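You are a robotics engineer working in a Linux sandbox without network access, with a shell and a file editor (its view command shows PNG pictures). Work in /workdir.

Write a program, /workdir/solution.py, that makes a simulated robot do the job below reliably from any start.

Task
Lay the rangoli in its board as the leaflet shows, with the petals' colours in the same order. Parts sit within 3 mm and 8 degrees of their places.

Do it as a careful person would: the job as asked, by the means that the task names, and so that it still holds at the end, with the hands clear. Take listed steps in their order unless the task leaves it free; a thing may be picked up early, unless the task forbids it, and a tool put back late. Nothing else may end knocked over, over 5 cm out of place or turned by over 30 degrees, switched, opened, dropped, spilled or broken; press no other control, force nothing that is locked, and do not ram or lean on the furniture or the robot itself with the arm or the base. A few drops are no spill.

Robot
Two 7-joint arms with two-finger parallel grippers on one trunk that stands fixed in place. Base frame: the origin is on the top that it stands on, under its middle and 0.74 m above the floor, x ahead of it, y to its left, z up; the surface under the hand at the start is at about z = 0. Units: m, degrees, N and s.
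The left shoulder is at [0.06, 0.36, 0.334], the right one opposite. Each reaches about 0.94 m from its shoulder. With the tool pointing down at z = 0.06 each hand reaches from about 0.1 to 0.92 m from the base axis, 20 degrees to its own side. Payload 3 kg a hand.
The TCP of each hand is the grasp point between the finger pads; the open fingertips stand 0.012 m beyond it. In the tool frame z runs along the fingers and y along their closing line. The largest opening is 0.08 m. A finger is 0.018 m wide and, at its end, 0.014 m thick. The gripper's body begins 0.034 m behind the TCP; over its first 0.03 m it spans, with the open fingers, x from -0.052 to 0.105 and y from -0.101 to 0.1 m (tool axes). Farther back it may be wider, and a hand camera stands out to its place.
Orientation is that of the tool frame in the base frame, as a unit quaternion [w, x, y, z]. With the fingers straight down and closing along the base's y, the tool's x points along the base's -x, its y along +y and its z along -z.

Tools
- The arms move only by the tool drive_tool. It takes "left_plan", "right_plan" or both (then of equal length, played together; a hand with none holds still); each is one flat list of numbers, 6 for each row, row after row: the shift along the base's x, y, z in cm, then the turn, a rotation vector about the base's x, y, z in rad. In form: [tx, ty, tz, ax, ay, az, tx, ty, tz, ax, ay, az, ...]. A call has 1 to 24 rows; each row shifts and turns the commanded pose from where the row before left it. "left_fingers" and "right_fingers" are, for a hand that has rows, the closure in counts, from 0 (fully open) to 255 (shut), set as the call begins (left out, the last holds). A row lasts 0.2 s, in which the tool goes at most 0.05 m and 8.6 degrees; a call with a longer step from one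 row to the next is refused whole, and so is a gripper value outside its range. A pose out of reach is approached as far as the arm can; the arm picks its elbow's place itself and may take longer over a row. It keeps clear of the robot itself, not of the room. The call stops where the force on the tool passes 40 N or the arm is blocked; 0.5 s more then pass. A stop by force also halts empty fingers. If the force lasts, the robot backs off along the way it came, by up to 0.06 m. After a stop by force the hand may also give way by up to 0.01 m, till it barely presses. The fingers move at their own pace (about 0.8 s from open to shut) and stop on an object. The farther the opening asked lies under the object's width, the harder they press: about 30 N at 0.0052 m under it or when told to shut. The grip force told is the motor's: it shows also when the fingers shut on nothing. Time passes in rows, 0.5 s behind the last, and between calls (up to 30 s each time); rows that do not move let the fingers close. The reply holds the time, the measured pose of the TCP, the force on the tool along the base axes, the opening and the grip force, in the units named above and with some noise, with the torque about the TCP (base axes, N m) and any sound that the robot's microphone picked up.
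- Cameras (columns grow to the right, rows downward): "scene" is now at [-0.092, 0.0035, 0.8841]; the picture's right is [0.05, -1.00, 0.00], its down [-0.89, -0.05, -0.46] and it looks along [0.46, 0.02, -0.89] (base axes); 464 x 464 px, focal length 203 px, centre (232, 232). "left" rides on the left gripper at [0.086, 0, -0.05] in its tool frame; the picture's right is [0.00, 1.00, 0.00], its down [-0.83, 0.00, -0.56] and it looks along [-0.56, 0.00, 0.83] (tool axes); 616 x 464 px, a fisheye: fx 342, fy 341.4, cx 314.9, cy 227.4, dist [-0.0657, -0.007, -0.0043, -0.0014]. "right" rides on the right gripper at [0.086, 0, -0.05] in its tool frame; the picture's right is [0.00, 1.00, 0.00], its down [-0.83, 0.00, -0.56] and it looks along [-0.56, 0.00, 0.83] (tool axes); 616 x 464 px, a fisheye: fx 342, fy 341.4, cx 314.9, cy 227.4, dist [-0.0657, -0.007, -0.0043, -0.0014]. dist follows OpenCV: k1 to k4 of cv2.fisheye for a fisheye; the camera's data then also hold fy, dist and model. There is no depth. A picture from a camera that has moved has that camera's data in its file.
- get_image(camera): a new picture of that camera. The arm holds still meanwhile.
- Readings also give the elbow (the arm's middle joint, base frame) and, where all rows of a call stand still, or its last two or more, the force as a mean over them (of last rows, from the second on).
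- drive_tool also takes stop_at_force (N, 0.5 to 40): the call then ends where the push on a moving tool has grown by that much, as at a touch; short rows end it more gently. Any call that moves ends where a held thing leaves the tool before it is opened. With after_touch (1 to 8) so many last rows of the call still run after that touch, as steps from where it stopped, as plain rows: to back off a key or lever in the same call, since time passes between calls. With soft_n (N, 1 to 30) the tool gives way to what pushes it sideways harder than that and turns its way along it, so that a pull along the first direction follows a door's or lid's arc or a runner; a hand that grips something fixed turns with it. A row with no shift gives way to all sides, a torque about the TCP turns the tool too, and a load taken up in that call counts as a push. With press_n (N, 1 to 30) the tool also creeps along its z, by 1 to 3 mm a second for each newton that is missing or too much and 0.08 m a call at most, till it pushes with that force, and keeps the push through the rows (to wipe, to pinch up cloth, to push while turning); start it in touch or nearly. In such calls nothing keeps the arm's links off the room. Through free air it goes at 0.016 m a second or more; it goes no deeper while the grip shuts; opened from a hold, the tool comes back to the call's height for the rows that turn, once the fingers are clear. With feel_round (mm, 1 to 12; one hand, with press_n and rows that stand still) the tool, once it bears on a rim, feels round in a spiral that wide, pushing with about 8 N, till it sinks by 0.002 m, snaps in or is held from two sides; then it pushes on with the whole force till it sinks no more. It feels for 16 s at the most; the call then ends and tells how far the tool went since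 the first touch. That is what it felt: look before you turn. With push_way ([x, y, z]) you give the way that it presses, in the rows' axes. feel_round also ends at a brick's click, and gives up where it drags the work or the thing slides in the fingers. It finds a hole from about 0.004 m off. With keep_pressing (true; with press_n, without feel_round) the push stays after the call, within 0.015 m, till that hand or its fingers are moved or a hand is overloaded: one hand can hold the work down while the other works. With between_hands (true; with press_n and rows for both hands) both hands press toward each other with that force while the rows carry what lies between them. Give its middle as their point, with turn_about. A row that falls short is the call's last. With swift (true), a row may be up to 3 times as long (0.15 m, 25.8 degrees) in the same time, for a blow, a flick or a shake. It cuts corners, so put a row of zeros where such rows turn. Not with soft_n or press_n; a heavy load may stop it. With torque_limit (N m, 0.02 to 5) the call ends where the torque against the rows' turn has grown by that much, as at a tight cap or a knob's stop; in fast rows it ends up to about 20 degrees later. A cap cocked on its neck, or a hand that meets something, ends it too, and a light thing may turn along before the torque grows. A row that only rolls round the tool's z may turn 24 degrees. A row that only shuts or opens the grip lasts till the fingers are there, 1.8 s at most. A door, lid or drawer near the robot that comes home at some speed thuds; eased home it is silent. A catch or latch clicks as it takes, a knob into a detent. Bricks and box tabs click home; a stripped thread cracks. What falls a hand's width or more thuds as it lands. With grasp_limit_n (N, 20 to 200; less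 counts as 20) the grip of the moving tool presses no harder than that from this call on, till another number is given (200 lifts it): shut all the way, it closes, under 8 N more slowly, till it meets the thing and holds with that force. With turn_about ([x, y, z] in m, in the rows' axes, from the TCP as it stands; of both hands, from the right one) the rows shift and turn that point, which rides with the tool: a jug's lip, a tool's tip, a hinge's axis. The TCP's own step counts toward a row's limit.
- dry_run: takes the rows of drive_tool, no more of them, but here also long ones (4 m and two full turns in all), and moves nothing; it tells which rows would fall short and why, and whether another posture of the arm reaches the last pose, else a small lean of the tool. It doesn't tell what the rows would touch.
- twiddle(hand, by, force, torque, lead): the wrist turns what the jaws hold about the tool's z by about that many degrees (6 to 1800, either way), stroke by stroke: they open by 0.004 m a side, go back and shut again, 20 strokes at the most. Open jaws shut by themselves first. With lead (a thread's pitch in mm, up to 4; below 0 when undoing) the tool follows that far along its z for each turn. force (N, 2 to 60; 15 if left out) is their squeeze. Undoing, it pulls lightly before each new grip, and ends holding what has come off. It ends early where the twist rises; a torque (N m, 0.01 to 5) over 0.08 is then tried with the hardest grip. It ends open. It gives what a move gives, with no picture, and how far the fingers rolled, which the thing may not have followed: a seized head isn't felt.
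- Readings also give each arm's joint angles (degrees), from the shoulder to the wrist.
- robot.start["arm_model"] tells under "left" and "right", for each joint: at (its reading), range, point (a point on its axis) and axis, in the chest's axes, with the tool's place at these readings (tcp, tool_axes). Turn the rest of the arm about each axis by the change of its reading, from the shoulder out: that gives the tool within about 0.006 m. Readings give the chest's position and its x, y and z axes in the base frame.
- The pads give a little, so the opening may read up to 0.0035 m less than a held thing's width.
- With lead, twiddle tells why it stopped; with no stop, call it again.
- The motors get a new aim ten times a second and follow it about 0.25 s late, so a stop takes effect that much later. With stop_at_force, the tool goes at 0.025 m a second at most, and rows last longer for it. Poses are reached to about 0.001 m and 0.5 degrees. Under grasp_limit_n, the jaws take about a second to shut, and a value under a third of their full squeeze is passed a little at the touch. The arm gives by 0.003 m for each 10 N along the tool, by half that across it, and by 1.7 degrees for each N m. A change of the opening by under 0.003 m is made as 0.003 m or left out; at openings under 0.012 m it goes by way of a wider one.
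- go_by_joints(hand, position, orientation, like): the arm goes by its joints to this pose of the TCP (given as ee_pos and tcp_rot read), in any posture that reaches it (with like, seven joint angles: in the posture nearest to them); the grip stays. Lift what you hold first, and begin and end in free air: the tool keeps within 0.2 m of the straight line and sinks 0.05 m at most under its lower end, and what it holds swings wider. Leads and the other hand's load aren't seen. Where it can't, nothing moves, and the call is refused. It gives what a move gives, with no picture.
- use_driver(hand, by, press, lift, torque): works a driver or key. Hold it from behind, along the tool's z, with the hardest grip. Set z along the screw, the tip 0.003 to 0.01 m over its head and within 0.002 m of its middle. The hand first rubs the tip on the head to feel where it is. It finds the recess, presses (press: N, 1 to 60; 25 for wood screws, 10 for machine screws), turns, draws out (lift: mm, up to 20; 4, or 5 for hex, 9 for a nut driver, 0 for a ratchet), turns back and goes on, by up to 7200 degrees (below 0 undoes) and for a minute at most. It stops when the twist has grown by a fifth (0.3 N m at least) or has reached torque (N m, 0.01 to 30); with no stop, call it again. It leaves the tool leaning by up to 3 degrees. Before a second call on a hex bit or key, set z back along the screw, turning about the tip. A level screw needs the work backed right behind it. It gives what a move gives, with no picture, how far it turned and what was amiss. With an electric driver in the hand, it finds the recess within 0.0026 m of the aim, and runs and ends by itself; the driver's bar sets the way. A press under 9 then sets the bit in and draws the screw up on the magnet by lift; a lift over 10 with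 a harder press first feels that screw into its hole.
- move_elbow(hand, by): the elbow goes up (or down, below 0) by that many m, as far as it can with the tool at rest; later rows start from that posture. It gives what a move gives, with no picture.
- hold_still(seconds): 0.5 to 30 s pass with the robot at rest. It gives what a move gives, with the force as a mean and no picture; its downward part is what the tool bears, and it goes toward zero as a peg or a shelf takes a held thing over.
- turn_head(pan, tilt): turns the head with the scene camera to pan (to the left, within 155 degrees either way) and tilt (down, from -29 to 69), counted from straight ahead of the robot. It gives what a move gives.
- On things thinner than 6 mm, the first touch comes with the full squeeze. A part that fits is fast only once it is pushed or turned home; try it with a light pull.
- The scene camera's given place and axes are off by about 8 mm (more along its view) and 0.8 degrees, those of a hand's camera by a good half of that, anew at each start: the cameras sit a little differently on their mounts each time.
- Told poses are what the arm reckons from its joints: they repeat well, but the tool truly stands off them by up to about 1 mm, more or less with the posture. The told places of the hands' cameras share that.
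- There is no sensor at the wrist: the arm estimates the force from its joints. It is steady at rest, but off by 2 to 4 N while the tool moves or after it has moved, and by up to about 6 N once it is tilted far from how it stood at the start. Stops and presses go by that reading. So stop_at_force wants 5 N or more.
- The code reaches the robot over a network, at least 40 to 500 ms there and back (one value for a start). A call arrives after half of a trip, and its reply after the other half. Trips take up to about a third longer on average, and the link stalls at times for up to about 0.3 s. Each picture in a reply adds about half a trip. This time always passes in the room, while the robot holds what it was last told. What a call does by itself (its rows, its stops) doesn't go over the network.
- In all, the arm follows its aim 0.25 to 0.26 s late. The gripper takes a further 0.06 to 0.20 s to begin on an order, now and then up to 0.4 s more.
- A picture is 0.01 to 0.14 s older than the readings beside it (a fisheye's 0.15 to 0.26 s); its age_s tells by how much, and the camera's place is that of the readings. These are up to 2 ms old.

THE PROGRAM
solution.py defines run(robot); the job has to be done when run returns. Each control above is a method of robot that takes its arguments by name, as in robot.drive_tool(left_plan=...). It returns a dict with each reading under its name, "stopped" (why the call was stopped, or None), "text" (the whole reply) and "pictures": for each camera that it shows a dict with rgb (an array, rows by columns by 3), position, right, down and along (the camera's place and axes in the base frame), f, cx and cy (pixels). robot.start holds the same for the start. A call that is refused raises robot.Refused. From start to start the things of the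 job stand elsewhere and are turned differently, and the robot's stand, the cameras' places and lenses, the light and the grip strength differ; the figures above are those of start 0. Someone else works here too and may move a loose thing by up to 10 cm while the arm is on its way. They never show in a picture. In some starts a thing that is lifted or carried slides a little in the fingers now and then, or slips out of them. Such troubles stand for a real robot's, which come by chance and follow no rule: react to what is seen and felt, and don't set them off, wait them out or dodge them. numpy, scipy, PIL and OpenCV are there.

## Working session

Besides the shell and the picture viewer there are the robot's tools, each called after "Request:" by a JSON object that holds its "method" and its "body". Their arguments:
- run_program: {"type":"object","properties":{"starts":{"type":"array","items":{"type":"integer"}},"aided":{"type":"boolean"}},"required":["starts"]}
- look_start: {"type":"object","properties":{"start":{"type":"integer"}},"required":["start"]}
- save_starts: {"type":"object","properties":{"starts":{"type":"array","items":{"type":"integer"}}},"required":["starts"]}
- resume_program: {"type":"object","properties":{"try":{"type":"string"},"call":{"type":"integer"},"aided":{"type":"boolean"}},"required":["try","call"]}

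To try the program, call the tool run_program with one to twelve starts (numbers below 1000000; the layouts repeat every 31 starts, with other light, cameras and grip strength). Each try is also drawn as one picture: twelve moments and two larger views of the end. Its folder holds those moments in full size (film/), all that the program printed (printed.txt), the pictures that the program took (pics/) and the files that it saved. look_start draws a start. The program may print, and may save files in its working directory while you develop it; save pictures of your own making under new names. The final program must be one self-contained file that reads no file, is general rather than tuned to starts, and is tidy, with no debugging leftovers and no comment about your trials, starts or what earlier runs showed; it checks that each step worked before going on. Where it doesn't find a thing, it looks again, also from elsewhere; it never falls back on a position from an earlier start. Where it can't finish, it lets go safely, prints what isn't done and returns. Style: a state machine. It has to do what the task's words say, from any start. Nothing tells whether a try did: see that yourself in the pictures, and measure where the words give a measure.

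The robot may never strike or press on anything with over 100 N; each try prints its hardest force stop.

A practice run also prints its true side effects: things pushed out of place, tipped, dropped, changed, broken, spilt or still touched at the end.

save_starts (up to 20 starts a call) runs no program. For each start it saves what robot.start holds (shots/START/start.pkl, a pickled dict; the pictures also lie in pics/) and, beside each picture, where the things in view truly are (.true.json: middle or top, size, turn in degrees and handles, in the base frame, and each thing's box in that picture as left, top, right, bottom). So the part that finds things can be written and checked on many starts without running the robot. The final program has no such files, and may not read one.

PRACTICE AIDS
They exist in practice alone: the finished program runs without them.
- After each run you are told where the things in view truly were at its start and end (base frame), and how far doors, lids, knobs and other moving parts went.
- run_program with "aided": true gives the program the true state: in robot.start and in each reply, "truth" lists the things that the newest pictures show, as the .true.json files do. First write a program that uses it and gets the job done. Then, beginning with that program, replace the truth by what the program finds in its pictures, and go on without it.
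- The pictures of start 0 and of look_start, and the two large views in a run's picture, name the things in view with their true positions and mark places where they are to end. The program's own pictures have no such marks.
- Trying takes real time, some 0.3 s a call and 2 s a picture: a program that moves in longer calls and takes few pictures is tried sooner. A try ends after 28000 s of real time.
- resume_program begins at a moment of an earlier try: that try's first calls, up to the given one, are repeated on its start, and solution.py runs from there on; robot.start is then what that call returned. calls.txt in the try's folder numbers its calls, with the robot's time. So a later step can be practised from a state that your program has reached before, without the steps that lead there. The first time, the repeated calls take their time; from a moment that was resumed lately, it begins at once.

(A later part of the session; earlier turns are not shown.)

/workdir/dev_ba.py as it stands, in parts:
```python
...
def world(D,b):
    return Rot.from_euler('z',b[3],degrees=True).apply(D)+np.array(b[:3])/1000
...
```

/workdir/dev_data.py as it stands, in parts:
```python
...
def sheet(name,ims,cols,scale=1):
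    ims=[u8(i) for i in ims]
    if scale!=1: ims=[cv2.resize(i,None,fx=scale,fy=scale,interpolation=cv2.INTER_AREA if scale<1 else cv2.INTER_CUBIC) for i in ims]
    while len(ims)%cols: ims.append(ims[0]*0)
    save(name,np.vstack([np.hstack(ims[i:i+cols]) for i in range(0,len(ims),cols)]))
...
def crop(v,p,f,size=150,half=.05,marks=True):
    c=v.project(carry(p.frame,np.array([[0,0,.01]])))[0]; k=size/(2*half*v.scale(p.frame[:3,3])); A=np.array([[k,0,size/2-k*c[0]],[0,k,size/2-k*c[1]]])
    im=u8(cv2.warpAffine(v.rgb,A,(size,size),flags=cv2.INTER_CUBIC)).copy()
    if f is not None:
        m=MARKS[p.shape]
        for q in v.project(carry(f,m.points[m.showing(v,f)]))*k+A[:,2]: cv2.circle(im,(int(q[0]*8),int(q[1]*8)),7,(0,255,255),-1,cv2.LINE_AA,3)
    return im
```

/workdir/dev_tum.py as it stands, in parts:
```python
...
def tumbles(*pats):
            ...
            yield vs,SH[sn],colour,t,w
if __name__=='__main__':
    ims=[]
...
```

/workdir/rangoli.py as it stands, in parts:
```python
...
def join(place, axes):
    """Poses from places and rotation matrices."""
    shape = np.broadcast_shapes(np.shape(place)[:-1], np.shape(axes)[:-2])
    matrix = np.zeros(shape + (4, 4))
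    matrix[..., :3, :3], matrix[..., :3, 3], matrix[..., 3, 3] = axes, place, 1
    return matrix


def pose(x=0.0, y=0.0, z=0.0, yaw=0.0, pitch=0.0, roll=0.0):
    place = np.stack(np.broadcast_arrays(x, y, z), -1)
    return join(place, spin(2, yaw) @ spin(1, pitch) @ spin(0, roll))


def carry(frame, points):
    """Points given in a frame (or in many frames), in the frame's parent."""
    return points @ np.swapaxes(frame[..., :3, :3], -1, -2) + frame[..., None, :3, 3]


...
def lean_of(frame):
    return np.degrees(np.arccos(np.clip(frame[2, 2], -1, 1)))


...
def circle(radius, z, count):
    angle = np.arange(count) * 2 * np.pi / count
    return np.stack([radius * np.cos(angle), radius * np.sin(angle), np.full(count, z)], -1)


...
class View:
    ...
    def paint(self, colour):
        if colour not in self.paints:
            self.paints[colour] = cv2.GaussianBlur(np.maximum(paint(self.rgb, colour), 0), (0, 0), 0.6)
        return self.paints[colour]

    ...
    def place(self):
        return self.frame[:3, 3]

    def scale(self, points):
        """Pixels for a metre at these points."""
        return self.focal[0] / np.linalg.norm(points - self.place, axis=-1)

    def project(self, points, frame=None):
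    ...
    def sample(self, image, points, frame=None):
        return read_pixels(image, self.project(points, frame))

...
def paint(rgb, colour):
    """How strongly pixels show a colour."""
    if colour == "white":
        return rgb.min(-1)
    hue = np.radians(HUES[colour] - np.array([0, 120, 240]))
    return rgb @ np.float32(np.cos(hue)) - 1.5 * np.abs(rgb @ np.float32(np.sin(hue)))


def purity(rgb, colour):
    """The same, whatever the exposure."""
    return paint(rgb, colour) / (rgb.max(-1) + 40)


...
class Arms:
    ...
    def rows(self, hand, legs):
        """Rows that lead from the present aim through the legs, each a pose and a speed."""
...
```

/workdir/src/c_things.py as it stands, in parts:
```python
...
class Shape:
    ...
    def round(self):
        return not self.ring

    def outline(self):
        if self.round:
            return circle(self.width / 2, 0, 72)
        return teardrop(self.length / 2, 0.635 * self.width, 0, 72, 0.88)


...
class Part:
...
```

Request:
{"method": "run_program", "body": {"starts": [1,4,6,11,13,15,24,29], "aided": true}}

```text
start 1: the program ran to its end; ended at 413 s after 239 calls; force stops 0; side effects: none; picture: runs/022_start1/film.png
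truly, at the start (base frame, m): rangoli board middle [0.313, 0.28, 0.012], turned -174.0 degrees; small yellow petal middle [0.513, 0.235, 0.01], turned -111.0 degrees; small green petal middle [0.286, 0.081, 0.01], turned -173.0 degrees; small yellow petal middle [0.316, -0.01, 0.01], turned 130.0 degrees; small green petal middle [0.086, 0.176, 0.01], turned -81.0 degrees; small yellow petal middle [0.601, -0.047, 0.01], turned 153.0 degrees; small green petal middle [0.245, -0.188, 0.01], turned 26.0 degrees; large pink petal middle [0.481, 0.605, 0.01], turned -169.0 degrees; large orange petal middle [0.269, 0.753, 0.01], turned 150.0 degrees; large blue petal middle [0.405, 0.728, 0.01], turned 38.0 degrees; large pink petal middle [0.371, 0.582, 0.01], turned -123.0 degrees; large blue petal middle [0.285, 0.576, 0.01], turned -78.0 degrees; lamp dish middle [0.387, -0.06, 0.01], turned -96.0 degrees; tea light middle [0.093, 0.037, 0.017], turned -80.0 degrees; leaflet middle [0.669, 0.25, 0.133], turned -90.0 degrees
truly, at the end (base frame, m): rangoli board middle [0.313, 0.28, 0.012], turned -174.0 degrees; small yellow petal middle [0.601, -0.047, 0.01], turned 153.0 degrees; large pink petal middle [0.331, 0.606, 0.01], turned 74.0 degrees; large orange petal middle [0.084, 0.475, 0.01], turned -155.0 degrees; large blue petal middle [0.285, 0.576, 0.01], turned -78.0 degrees; lamp dish middle [0.301, -0.014, 0.021], turned 19.0 degrees; tea light middle [0.093, 0.037, 0.017], turned -80.0 degrees; yellow mould block middle [0.285, -0.855, 0.015], turned -90.0 degrees; pink mould block middle [0.37, -0.855, 0.015], turned -90.0 degrees; blue mould cover middle [0.285, -0.77, 0.011], turned -90.0 degrees; yellow mould cover middle [0.37, -0.77, 0.011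], turned -90.0 degrees; blue mould block middle [0.455, -0.855, 0.015], turned -90.0 degrees; pink mould cover middle [0.455, -0.77, 0.011], turned -90.0 degrees; enamel mug middle [0.68, 0.77, 0.04], turned -78.0 degrees

start 4: the program ran to its end; ended at 508 s after 301 calls; force stops 0; side effects: none; picture: runs/022_start4/film.png
truly, at the start (base frame, m): rangoli board middle [0.324, -0.114, 0.012], turned -89.0 degrees; small yellow petal middle [0.327, -0.374, 0.01], turned -133.0 degrees; small green petal middle [0.473, -0.467, 0.01], turned 128.0 degrees; small yellow petal middle [0.237, -0.435, 0.01], turned -9.0 degrees; small green petal middle [0.135, -0.484, 0.01], turned -97.0 degrees; small yellow petal middle [0.363, -0.313, 0.01], turned -160.0 degrees; small green petal middle [0.417, -0.403, 0.01], turned 32.0 degrees; large pink petal middle [0.356, 0.105, 0.01], turned -40.0 degrees; large orange petal middle [0.269, 0.169, 0.01], turned 121.0 degrees; large blue petal middle [0.161, 0.148, 0.01], turned 50.0 degrees; large pink petal middle [0.464, 0.319, 0.01], turned 161.0 degrees; large orange petal middle [0.244, 0.281, 0.01], turned -149.0 degrees; large blue petal middle [0.545, 0.2, 0.01], turned -34.0 degrees; lamp dish middle [0.46, -0.334, 0.01], turned -99.0 degrees; tea light middle [0.123, -0.25, 0.017], turned -113.0 degrees; leaflet middle [0.626, -0.137, 0.133], turned -90.0 degrees
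truly, at the end (base frame, m): rangoli board middle [0.324, -0.114, 0.012], turned -89.0 degrees; small yellow petal middle [0.248, -0.087, 0.031], turned 145.0 degrees; small green petal middle [0.157, -0.037, 0.01], turned -86.0 degrees; small yellow petal middle [0.237, -0.435, 0.01], turned -9.0 degrees; small green petal middle [0.288, -0.164, 0.031], turned -179.0 degrees; small yellow petal middle [0.326, -0.173, 0.027], turned -89.0 degrees; small green petal middle [0.376, -0.143, 0.027], turned -28.0 degrees; large pink petal middle [0.277, 0.051, 0.01], turned -169.0 degrees; large orange petal middle [0.429, -0.112, 0.027], turned 1.0 degrees; large blue petal middle [0.279, -0.064, 0.033], turned -94.0 degrees; large pink petal middle [0.437, -0.245, 0.018], turned -83.0 degrees; large orange petal middle [0.26, -0.127, 0.033], turned -172.0 degrees; large blue petal middle [0.273, -0.207, 0.027], turned -119.0 degrees; lamp dish middle [0.402, 0.241, 0.01], turned 136.0 degrees; tea light middle [0.123, -0.25, 0.017], turned -113.0 degrees; leaflet middle [0.626, -0.137, 0.133], turned -90.0 degrees

start 6: the program ran to its end; ended at 536 s after 306 calls; force stops 0; side effects: none; picture: runs/022_start6/film.png
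truly, at the start (base frame, m): rangoli board middle [0.355, -0.022, 0.012], turned 90.0 degrees; small green petal middle [0.457, -0.236, 0.01], turned 12.0 degrees; small yellow petal middle [0.363, -0.447, 0.01], turned 37.0 degrees; small green petal middle [0.457, -0.462, 0.01], turned 147.0 degrees; small yellow petal middle [0.305, -0.337, 0.01], turned 117.0 degrees; small green petal middle [0.519, -0.259, 0.01], turned 21.0 degrees; large pink petal middle [0.388, 0.391, 0.01], turned 128.0 degrees; large orange petal middle [0.409, 0.259, 0.01], turned -108.0 degrees; large blue petal middle [0.295, 0.38, 0.01], turned -115.0 degrees; large pink petal middle [0.545, 0.269, 0.01], turned 2.0 degrees; large orange petal middle [0.188, 0.243, 0.01], turned -164.0 degrees; large blue petal middle [0.331, 0.219, 0.01], turned 101.0 degrees; lamp dish middle [0.436, -0.333, 0.01], turned -57.0 degrees; tea light middle [0.149, -0.207, 0.017], turned -96.0 degrees; leaflet middle [0.669, -0.152, 0.133], turned -92.0 degrees; enamel mug middle [0.68, 0.47, 0.04], turned -78.0 degrees
truly, at the end (base frame, m): rangoli board middle [0.355, -0.022, 0.012], turned 90.0 degrees; small yellow petal middle [0.342, -0.13, 0.027], turned -89.0 degrees; small green petal middle [0.407, -0.052, 0.027], turned -30.0 degrees; small yellow petal middle [0.292, -0.03, 0.031], turned -132.0 degrees; small green petal middle [0.304, -0.051, 0.027], turned -150.0 degrees; small yellow petal middle [0.407, 0.008, 0.027], turned 30.0 degrees; small green petal middle [0.442, -0.018, 0.03], turned 45.0 degrees; large pink petal middle [0.397, 0.384, 0.01], turned 137.0 degrees; large orange petal middle [0.377, -0.091, 0.033], turned -37.0 degrees; large blue petal middle [0.326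, -0.068, 0.041], turned -126.0 degrees; large pink petal middle [0.236, 0.31, 0.01], turned -177.0 degrees; large orange petal middle [0.184, 0.244, 0.01], turned -163.0 degrees; large blue petal middle [0.124, 0.094, 0.01], turned 22.0 degrees; lamp dish middle [0.355, -0.023, 0.027], turned -41.0 degrees; tea light middle [0.067, -0.062, 0.018], turned 111.0 degrees

start 11: the program ran to its end; ended at 534 s after 261 calls; force stops 0; side effects: none; picture: runs/022_start11/film.png
truly, at the start (base frame, m): rangoli board middle [0.385, -0.065, 0.012], turned -88.0 degrees; small yellow petal middle [0.098, -0.243, 0.01], turned -162.0 degrees; small green petal middle [0.265, -0.37, 0.01], turned 21.0 degrees; small yellow petal middle [0.62, -0.325, 0.01], turned -106.0 degrees; small green petal middle [0.431, -0.434, 0.01], turned -61.0 degrees; small yellow petal middle [0.344, -0.31, 0.01], turned -119.0 degrees; small green petal middle [0.267, -0.273, 0.01], turned 138.0 degrees; large pink petal middle [0.515, 0.2, 0.01], turned -46.0 degrees; large orange petal middle [0.288, 0.354, 0.01], turned -76.0 degrees; large blue petal middle [0.289, 0.235, 0.01], turned 64.0 degrees; large pink petal middle [0.206, 0.304, 0.01], turned -133.0 degrees; large orange petal middle [0.192, 0.163, 0.01], turned -177.0 degrees; large blue petal middle [0.117, 0.006, 0.01], turned 85.0 degrees; lamp dish middle [0.459, -0.304, 0.01], turned 99.0 degrees; tea light middle [0.436, -0.506, 0.017], turned 39.0 degrees; leaflet middle [0.674, -0.046, 0.133], turned -88.0 degrees
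truly, at the end (base frame, m): rangoli board middle [0.385, -0.065, 0.012], turned -88.0 degrees; small yellow petal middle [0.098, -0.243, 0.01], turned -162.0 degrees; small green petal middle [0.408, 0.285, 0.01], turned 101.0 degrees; small yellow petal middle [0.445, -0.16, 0.03], turned -100.0 degrees; small green petal middle [0.391, -0.349, 0.011], turned 61.0 degrees; small yellow petal middle [0.436, -0.033, 0.027], turned 33.0 degrees; small green petal middle [0.335, -0.096, 0.027], turned -146.0 degrees; large pink petal middle [0.334, -0.156, 0.033], turned -24.0 degrees; large orange petal middle [0.28, -0.07, 0.027], turned -178.0 degrees; large blue petal middle [0.369, 0.287, 0.01], turned 71.0 degrees; large pink petal middle [0.206, 0.304, 0.01], turned -133.0 degrees; large orange petal middle [0.465, -0.288, 0.017], turned -64.0 degrees; large blue petal middle [0.117, 0.006, 0.01], turned 85.0 degrees; lamp dish middle [0.384, 0.18, 0.01], turned 84.0 degrees; tea light middle [0.385, -0.066, 0.034], turned 104.0 degrees; leaflet middle [0.674, -0.046, 0.133], turned -88.0 degrees

start 13: the program ran to its end; ended at 562 s after 326 calls; force stops 0; side effects: none; picture: runs/022_start13/film.png
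truly, at the start (base frame, m): rangoli board middle [0.357, -0.234, 0.012], turned -95.0 degrees; small yellow petal middle [0.245, -0.578, 0.01], turned 48.0 degrees; small green petal middle [0.429, -0.461, 0.01], turned 55.0 degrees; small yellow petal middle [0.493, -0.442, 0.01], turned -114.0 degrees; small green petal middle [0.418, -0.587, 0.01], turned 10.0 degrees; small yellow petal middle [0.473, -0.672, 0.01], turned -121.0 degrees; small green petal middle [0.321, -0.743, 0.01], turned -39.0 degrees; large pink petal middle [0.159, 0.208, 0.01], turned -1.0 degrees; large orange petal middle [0.513, 0.147, 0.01], turned 37.0 degrees; large blue petal middle [0.354, -0.004, 0.01], turned 33.0 degrees; large pink petal middle [0.271, 0.107, 0.01], turned -55.0 degrees; large orange petal middle [0.54, 0.009, 0.01], turned 61.0 degrees; large blue petal middle [0.175, 0.042, 0.01], turned -133.0 degrees; lamp dish middle [0.22, -0.475, 0.01], turned -31.0 degrees; tea light middle [0.118, -0.624, 0.017], turned -180.0 degrees; leaflet middle [0.661, -0.309, 0.133], turned -95.0 degrees
truly, at the end (base frame, m): rangoli board middle [0.357, -0.234, 0.012], turned -95.0 degrees; small yellow petal middle [0.418, -0.05, 0.011], turned -121.0 degrees; small green petal middle [0.362, -0.176, 0.027], turned 85.0 degrees; small yellow petal middle [0.493, -0.442, 0.01], turned -114.0 degrees; small green petal middle [0.327, -0.617, 0.01], turned -108.0 degrees; small yellow petal middle [0.379, -0.623, 0.011], turned -110.0 degrees; small green petal middle [0.443, -0.549, 0.011], turned -163.0 degrees; large pink petal middle [0.159, 0.208, 0.01], turned -1.0 degrees; large orange petal middle [0.252, -0.225, 0.027], turned 176.0 degrees; large blue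 petal middle [0.403, -0.145, 0.033], turned 46.0 degrees; large pink petal middle [0.409, 0.069, 0.01], turned -143.0 degrees; large orange petal middle [0.482, -0.357, 0.017], turned 13.0 degrees; large blue petal middle [0.297, -0.32, 0.027], turned -125.0 degrees; lamp dish middle [0.211, -0.031, 0.01], turned 67.0 degrees; tea light middle [0.356, -0.295, 0.039], turned -1.0 degrees

start 15: the program ran to its end; ended at 516 s after 290 calls; force stops 0; side effects: none; picture: runs/022_start15/film.png
truly, at the start (base frame, m): rangoli board middle [0.387, 0.002, 0.012], turned 88.0 degrees; small yellow petal middle [0.377, -0.227, 0.01], turned 21.0 degrees; small green petal middle [0.284, -0.282, 0.01], turned 121.0 degrees; small yellow petal middle [0.464, -0.345, 0.01], turned 47.0 degrees; small green petal middle [0.439, -0.236, 0.01], turned -122.0 degrees; small yellow petal middle [0.207, -0.422, 0.01], turned 164.0 degrees; small green petal middle [0.184, -0.139, 0.01], turned -162.0 degrees; large pink petal middle [0.102, 0.191, 0.01], turned -84.0 degrees; large orange petal middle [0.407, 0.238, 0.01], turned -145.0 degrees; large blue petal middle [0.389, 0.364, 0.01], turned 146.0 degrees; large pink petal middle [0.248, 0.218, 0.01], turned -120.0 degrees; large orange petal middle [0.534, 0.279, 0.01], turned 67.0 degrees; large blue petal middle [0.355, 0.493, 0.01], turned 100.0 degrees; lamp dish middle [0.367, -0.352, 0.01], turned -179.0 degrees; tea light middle [0.187, -0.234, 0.017], turned 157.0 degrees; leaflet middle [0.672, -0.035, 0.133], turned -89.0 degrees
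truly, at the end (base frame, m): rangoli board middle [0.387, 0.002, 0.012], turned 88.0 degrees; small yellow petal middle [0.283, -0.142, 0.011], turned 82.0 degrees; small green petal middle [0.49, 0.06, 0.028], turned 49.0 degrees; small yellow petal middle [0.395, -0.181, 0.011], turned 167.0 degrees; small green petal middle [0.437, -0.031, 0.027], turned -32.0 degrees; small yellow petal middle [0.207, -0.422, 0.01], turned 164.0 degrees; small green petal middle [0.348, 0.033, 0.032], turned 62.0 degrees; large pink petal middle [0.102, 0.191, 0.01], turned -84.0 degrees; large orange petal middle [0.26, -0.274, 0.01], turned -173.0 degrees; large blue petal middle [0.46, 0.119, 0.033], turned 71.0 degrees; large pink petal middle [0.308, 0.058, 0.031], turned 109.0 degrees; large orange petal middle [0.442, 0.377, 0.017], turned 117.0 degrees; large blue petal middle [0.355, 0.493, 0.01], turned 100.0 degrees; lamp dish middle [0.323, -0.024, 0.033], turned -161.0 degrees; tea light middle [0.381, 0.105, 0.034], turned -180.0 degrees; leaflet middle [0.672, -0.035, 0.133], turned -89.0 degrees

start 24: the program ran to its end; ended at 476 s after 298 calls; force stops 0; side effects: none; picture: runs/022_start24/film.png
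truly, at the start (base frame, m): rangoli board middle [0.366, -0.029, 0.012], turned -86.0 degrees; small yellow petal middle [0.303, -0.39, 0.01], turned 171.0 degrees; small green petal middle [0.295, -0.274, 0.01], turned -66.0 degrees; small yellow petal middle [0.457, -0.39, 0.01], turned -20.0 degrees; small yellow petal middle [0.292, -0.452, 0.01], turned -51.0 degrees; small green petal middle [0.392, -0.34, 0.01], turned 116.0 degrees; large pink petal middle [0.436, 0.317, 0.01], turned 100.0 degrees; large orange petal middle [0.392, 0.182, 0.01], turned -151.0 degrees; large blue petal middle [0.225, 0.404, 0.01], turned -145.0 degrees; large pink petal middle [0.274, 0.203, 0.01], turned 0.0 degrees; large orange petal middle [0.065, 0.105, 0.01], turned -144.0 degrees; large blue petal middle [0.255, 0.283, 0.01], turned 70.0 degrees; lamp dish middle [0.195, -0.318, 0.01], turned -109.0 degrees; tea light middle [0.441, -0.51, 0.017], turned 69.0 degrees; leaflet middle [0.653, -0.134, 0.133], turned -88.0 degrees; enamel mug middle [0.68, 0.47, 0.04], turned -78.0 degrees
truly, at the end (base frame, m): rangoli board middle [0.366, -0.029, 0.012], turned -86.0 degrees; small yellow petal middle [0.37, -0.089, 0.027], turned -86.0 degrees; small green petal middle [0.307, -0.217, 0.011], turned 43.0 degrees; small yellow petal middle [0.482, -0.172, 0.01], turned -23.0 degrees; small green petal middle [0.412, 0.056, 0.027], turned 54.0 degrees; small yellow petal middle [0.312, -0.003, 0.027], turned 153.0 degrees; small green petal middle [0.316, -0.063, 0.027], turned -147.0 degrees; large pink petal middle [0.364, -0.179, 0.027], turned -37.0 degrees; large blue petal middle [0.225, 0.404, 0.01], turned -145.0 degrees; large pink petal middle [0.308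, 0.058, 0.027], turned 124.0 degrees; large orange petal middle [0.261, -0.036, 0.027], turned -176.0 degrees; large blue petal middle [0.374, 0.095, 0.034], turned 89.0 degrees; lamp dish middle [0.195, -0.318, 0.01], turned -109.0 degrees; tea light middle [0.368, -0.032, 0.034], turned 155.0 degrees; leaflet middle [0.653, -0.134, 0.133], turned -88.0 degrees

start 29: the program ran to its end; ended at 652 s after 326 calls; force stops 0; side effects: none; picture: runs/022_start29/film.png
truly, at the start (base frame, m): rangoli board middle [0.324, -0.1, 0.012], turned 9.0 degrees; small yellow petal middle [0.411, -0.324, 0.01], turned 35.0 degrees; small green petal middle [0.261, -0.325, 0.01], turned 175.0 degrees; small yellow petal middle [0.56, -0.32, 0.01], turned 42.0 degrees; small green petal middle [0.331, -0.478, 0.01], turned 17.0 degrees; small yellow petal middle [0.103, -0.216, 0.01], turned 65.0 degrees; small green petal middle [0.393, -0.578, 0.01], turned -162.0 degrees; large pink petal middle [0.348, 0.317, 0.01], turned -114.0 degrees; large orange petal middle [0.223, 0.131, 0.01], turned -40.0 degrees; large blue petal middle [0.223, 0.331, 0.01], turned 157.0 degrees; large pink petal middle [0.368, 0.194, 0.01], turned -91.0 degrees; large orange petal middle [0.484, 0.141, 0.01], turned -22.0 degrees; large blue petal middle [0.525, 0.272, 0.01], turned -21.0 degrees; lamp dish middle [0.543, -0.393, 0.01], turned 178.0 degrees; tea light middle [0.477, -0.404, 0.017], turned -99.0 degrees; leaflet middle [0.679, -0.06, 0.133], turned -92.0 degrees
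truly, at the end (base frame, m): rangoli board middle [0.324, -0.1, 0.012], turned 9.0 degrees; small yellow petal middle [0.423, 0.11, 0.011], turned -5.0 degrees; small green petal middle [0.265, -0.108, 0.027], turned -171.0 degrees; small yellow petal middle [0.454, -0.445, 0.011], turned 108.0 degrees; small green petal middle [0.346, -0.045, 0.027], turned 68.0 degrees; small yellow petal middle [0.287, -0.053, 0.027], turned 128.0 degrees; small green petal middle [0.362, -0.147, 0.027], turned -51.0 degrees; large pink petal middle [0.387, -0.032, 0.032], turned 134.0 degrees; large orange petal middle [0.465, -0.277, 0.01], turned 105.0 degrees; large blue petal middle [0.232, 0.225, 0.017], turned -57.0 degrees; large pink petal middle [0.34, -0.204, 0.027], turned -82.0 degrees; large orange petal middle [0.506, 0.187, 0.01], turned 136.0 degrees; large blue petal middle [0.491, -0.089, 0.018], turned 44.0 degrees; lamp dish middle [0.323, -0.1, 0.027], turned -129.0 degrees; tea light middle [0.295, 0.149, 0.017], turned -154.0 degrees
```

```bash
cd /workdir; rm -f /tmp/tum_018*; df -h /tmp /workdir | tail -2; grep -l Traceback runs/022*/out.txt; cat > dev_t.py <<'E'
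from dev_tum import *
ims=[]; rows=[]
for k,(vs,sh,colour,t,w) in enumerate(tumbles('022*')):
    rows.append(f"{k}:{colour[0]}{sh.name[0].upper() if not sh.round else sh.name[-4:]} {t['tilt']}{'B' if t['centre'][2]>.024 else 'T'}")
    if (sh.round or k%3==0) and len(ims)<54:
        for v in (vs+vs)[1:4]:
            im=crop(v,Part(sh,colour,pose(*t['centre'])@pose(z=-.01)),None,130,.045); cv2.putText(im,f"{k} {t['tilt']}",(2,12),0,.45,(255,255,255)); ims.append(im)
print(', '.join(rows)); sheet('t.png',ims,9)
E
OMP_NUM_THREADS=1 python dev_t.py
```

```text
/dev/vda        252G   11G   71G  14% /
/dev/vda        252G   11G   71G  14% /
0:rdish 152T, 1:gS 111B, 2:gS 14B, 3:pL 108B, 4:pL 180T, 5:yS 26B, 6:gS 90T, 7:pL 180B, 8:oL 90T, 9:wight 19B, 10:yS 90T, 11:gS 90T, 12:yS 90T, 13:oL 90T, 14:pL 180T, 15:gS 126B, 16:yS 90T, 17:yS 90T, 18:gS 90B, 19:oL 90T, 20:pL 160B, 21:gS 90T, 22:pL 180B, 23:bL 90B, 24:yS 90T, 25:yS 90T, 26:bL 154T, 27:pL 10B, 28:bL 90T, 29:yS 39B, 30:gS 180T, 31:gS 52B, 32:bL 180B, 33:pL 180T, 34:pL 21T, 35:wight 92T, 36:gS 16B, 37:yS 51B, 38:bL 26B
```

View /workdir/pics/t.png

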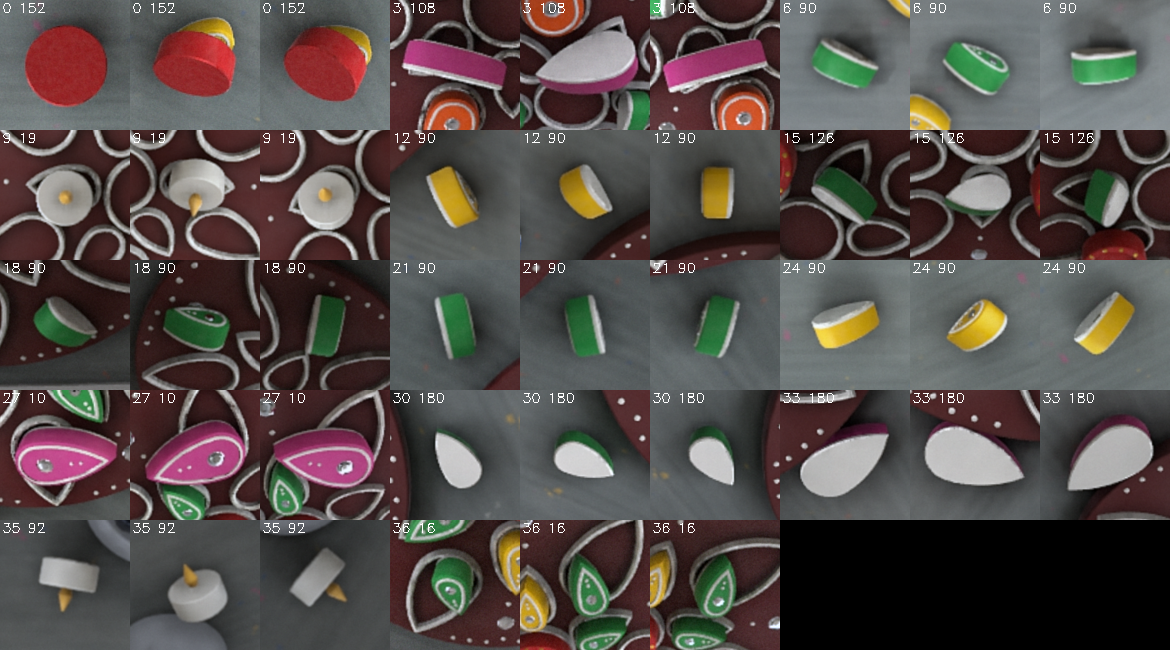

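```bash
cd /workdir; cat > dev_fit6.py <<'E'
from dev_tum import *
import time
@cache
def skin(shape, colour):
    """A part's surface about its middle, in patches. For each colour: their places and their normals times their areas."""
    rim, up = shape.outline()[::3], np.array([0, 0, shape.height / 2])
    outward = np.cross(np.roll(rim, -1, 0) - np.roll(rim, 1, 0), [0, 0, 0.5])
    sector = (rim * outward).sum(1, keepdims=True) * [0, 0, 1 / 3]
    foot = "red" if shape is DISH else "white"
    patches = [(foot if level < -0.7 else colour, rim + level * up, outward * shape.height / 5) for level in (-0.8, -0.4, 0, 0.4, 0.8)]
    patches += [(name, share * rim + side * up, side * share * sector)
                for name, side in ((colour, 1), (foot, -1)) for share in (1 / 6, 1 / 2, 5 / 6)]
    if shape is LIGHT:
        patches.append(("yellow", np.tile(FLAME - up, (6, 1)), 2e-4 * np.vstack([np.eye(3), -np.eye(3)])))
    return {name: [np.vstack([patch[i] for patch in patches if patch[0] == name]) for i in (1, 2)] for name, _, _ in patches}

def evidence(view, world, colour):
    if colour == "white":
        broad = cv2.morphologyEx(view.paint("white"), cv2.MORPH_OPEN, np.ones((11, 11)))
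        image = np.clip(3 * (broad / (cv2.medianBlur(np.minimum(broad, 255).astype(np.uint8), 151) + 25.0) - 1), -0.5, 0.5)
    else:
        own = cv2.morphologyEx(purity(view.rgb, colour), cv2.MORPH_CLOSE, np.ones((5, 5)))
        image = np.clip((own - {"red": 0.33, "orange": 0.22}.get(colour, 0.12)) / 0.08, -1, 1)
    image = image.astype(np.float32) * view.clear
    for part in world.parts:
        hull = view.project(carry(part.frame, np.vstack([1.1 * part.shape.outline() + [0, 0, z] for z in (0, part.shape.height + 0.002)])))
        cv2.fillConvexPoly(image, cv2.convexHull(hull.astype(np.int32)), 0)
    return cv2.GaussianBlur(image, (0, 0), 1.5)

def fit_tumbled(views, world, shape, colour, near, random, N=1500):
    patches = skin(shape, colour)
    images = [{name: evidence(view, world, name) for name in patches} for view in views]
    def scores(frames):
        total = 0
        for view, shown in zip(views, images):
            sight = carry(np.linalg.inv(frames), view.place[None])[:, 0]
            sight /= np.linalg.norm(sight, axis=1, keepdims=True)
            for name, (places, areas) in patches.items():
                total += (np.maximum(sight @ areas.T, 0) * view.sample(shown[name], carry(frames, places))).sum(1)
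        return total / len(views) / (shape.width * shape.length)
    frames = join(near + random.normal(0, 0.008, (N, 3)), Rotation.random(N, random).as_matrix())
    for spread in np.geomspace(1, 0.1, 9):
        frames = np.repeat(frames[np.argsort(-scores(frames))[:int(N / 12 * spread) + 5]], 12, 0)
        changes = random.normal(0, spread, (len(frames), 6)) * [0.005, 0.005, 0.005, 20, 20, 20]
        changes[::12] = 0
        frames = frames @ pose(*changes.T)
    s = scores(frames)
    return frames[s.argmax()] @ pose(z=-shape.height / 2), s.max()

def show(v,sh,colour,f,t,txt):
    p=Part(sh,colour,pose(*t['centre'])@pose(z=-.01)); size,half=130,.045
    im=crop(v,p,None,size,half); c=v.project(np.array(t['centre'])); k=size/(2*half*v.scale(p.frame[:3,3]))
    for z,col in((0,(255,0,0)),(sh.height,(0,255,255))):
        for q in (v.project(carry(f,sh.outline()[::2]+[0,0,z]))-c)*k+size/2: cv2.circle(im,(int(q[0]*8),int(q[1]*8)),6,col,-1,cv2.LINE_AA,3)
    cv2.putText(im,txt,(2,12),0,.45,(255,255,255)); return im
if __name__=='__main__':
    rng=np.random.default_rng(0); ims=[]
    for k,(vs,sh,colour,t,w) in enumerate(tumbles('022*')):
        t0=time.time(); f,s=fit_tumbled(vs,w,sh,colour,np.array(t['centre'])+rng.normal(0,.005,3),rng)
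        c=carry(f,np.array([[0,0,.0167 if sh is LIGHT else .01]]))[0]; e=(c-t['centre'])*1000; bad=np.abs(e).max()>4 or abs(lean_of(f)-t['tilt'])>12
        print(k,colour[0]+sh.name[0],t['tilt'],round(lean_of(f)),e.round(0),'%.2f %.1fs'%(s,time.time()-t0),'BAD' if bad else '',end=' | ')
        if bad and len(ims)<27: ims+=[show(v,sh,colour,f,t,f"{k} {t['tilt']}") for v in (vs+vs)[1:4]]
    if ims: sheet('t.png',ims,9)
E
OMP_NUM_THREADS=1 python dev_fit6.py
```

```text
0 rl 152 151 [-1.  0. -3.] 0.39 0.9s  | 1 gs 111 112 [ 0.  0. -0.] 0.65 1.0s  | 2 gs 14 12 [-2. -1. -0.] 0.68 1.0s  | 3 pl 108 106 [-0. -0.  1.] 0.43 1.0s  | 4 pl 180 179 [-1. -0.  1.] 0.29 0.9s  | 5 ys 26 41 [ 1. -0. -2.] 0.76 0.8s BAD | 6 gs 90 89 [-2.  0. -0.] 0.50 0.8s  | 7 pl 180 176 [-2. -0.  1.] 0.38 0.8s  | 8 ol 90 86 [-1. -1.  1.] 0.34 0.8s  | 9 wt 19 28 [ 1.  0. -1.] 0.65 0.8s  | 10 ys 90 90 [ 2. -2.  1.] 0.60 0.9s  | 11 gs 90 91 [1. 1. 1.] 0.51 0.9s  | 12 ys 90 85 [ 1. -1.  1.] 0.56 0.8s  | 13 ol 90 90 [ 1. -2.  3.] 0.37 0.9s  | 14 pl 180 180 [ 0. -0.  1.] 0.39 1.0s  | 15 gs 126 128 [ 1. -1.  1.] 0.54 0.9s  | 16 ys 90 88 [-1. -0.  3.] 0.58 0.8s  | 17 ys 90 89 [1. 0. 1.] 0.54 0.8s  | 18 gs 90 86 [-1.  0.  0.] 0.46 0.8s  | 19 ol 90 92 [-1. -2.  2.] 0.43 0.8s  | 20 pl 160 160 [ 0. -1.  2.] 0.41 0.7s  | 21 gs 90 88 [-2.  3. -1.] 0.48 0.7s  | 22 pl 180 176 [-0.  1.  2.] 0.39 0.7s  | 23 bl 90 88 [2. 2. 2.] 0.39 0.8s  | 24 ys 90 80 [-1.  1.  1.] 0.53 0.9s  | 25 ys 90 80 [0. 0. 1.] 0.56 0.8s  | 26 bl 154 153 [-0.  0. -1.] 0.37 0.8s  | 27 pl 10 13 [ 0. -1. -0.] 0.70 0.8s  | 28 bl 90 87 [1. 1. 2.] 0.38 0.8s  | 29 ys 39 40 [ 1.  1. -2.] 0.76 0.8s  | 30 gs 180 178 [-0. -0.  1.] 0.35 0.7s  | 31 gs 52 20 [-0. -2. -4.] 0.62 0.8s BAD | 32 bl 180 178 [-1. -1. -0.] 0.32 0.9s  | 33 pl 180 177 [-1.  0.  2.] 0.34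 0.9s  | 34 pl 21 13 [-0.  1. -1.] 0.66 0.9s  | 35 wt 92 97 [ 0.  1. -0.] 0.48 0.9s  | 36 gs 16 12 [ 1. -1. -2.] 0.51 0.8s  | 37 ys 51 53 [ 2. -0. -1.] 0.69 0.8s  | 38 bl 26 36 [  0.   1. -16.] 0.42 0.8s BAD | 
```

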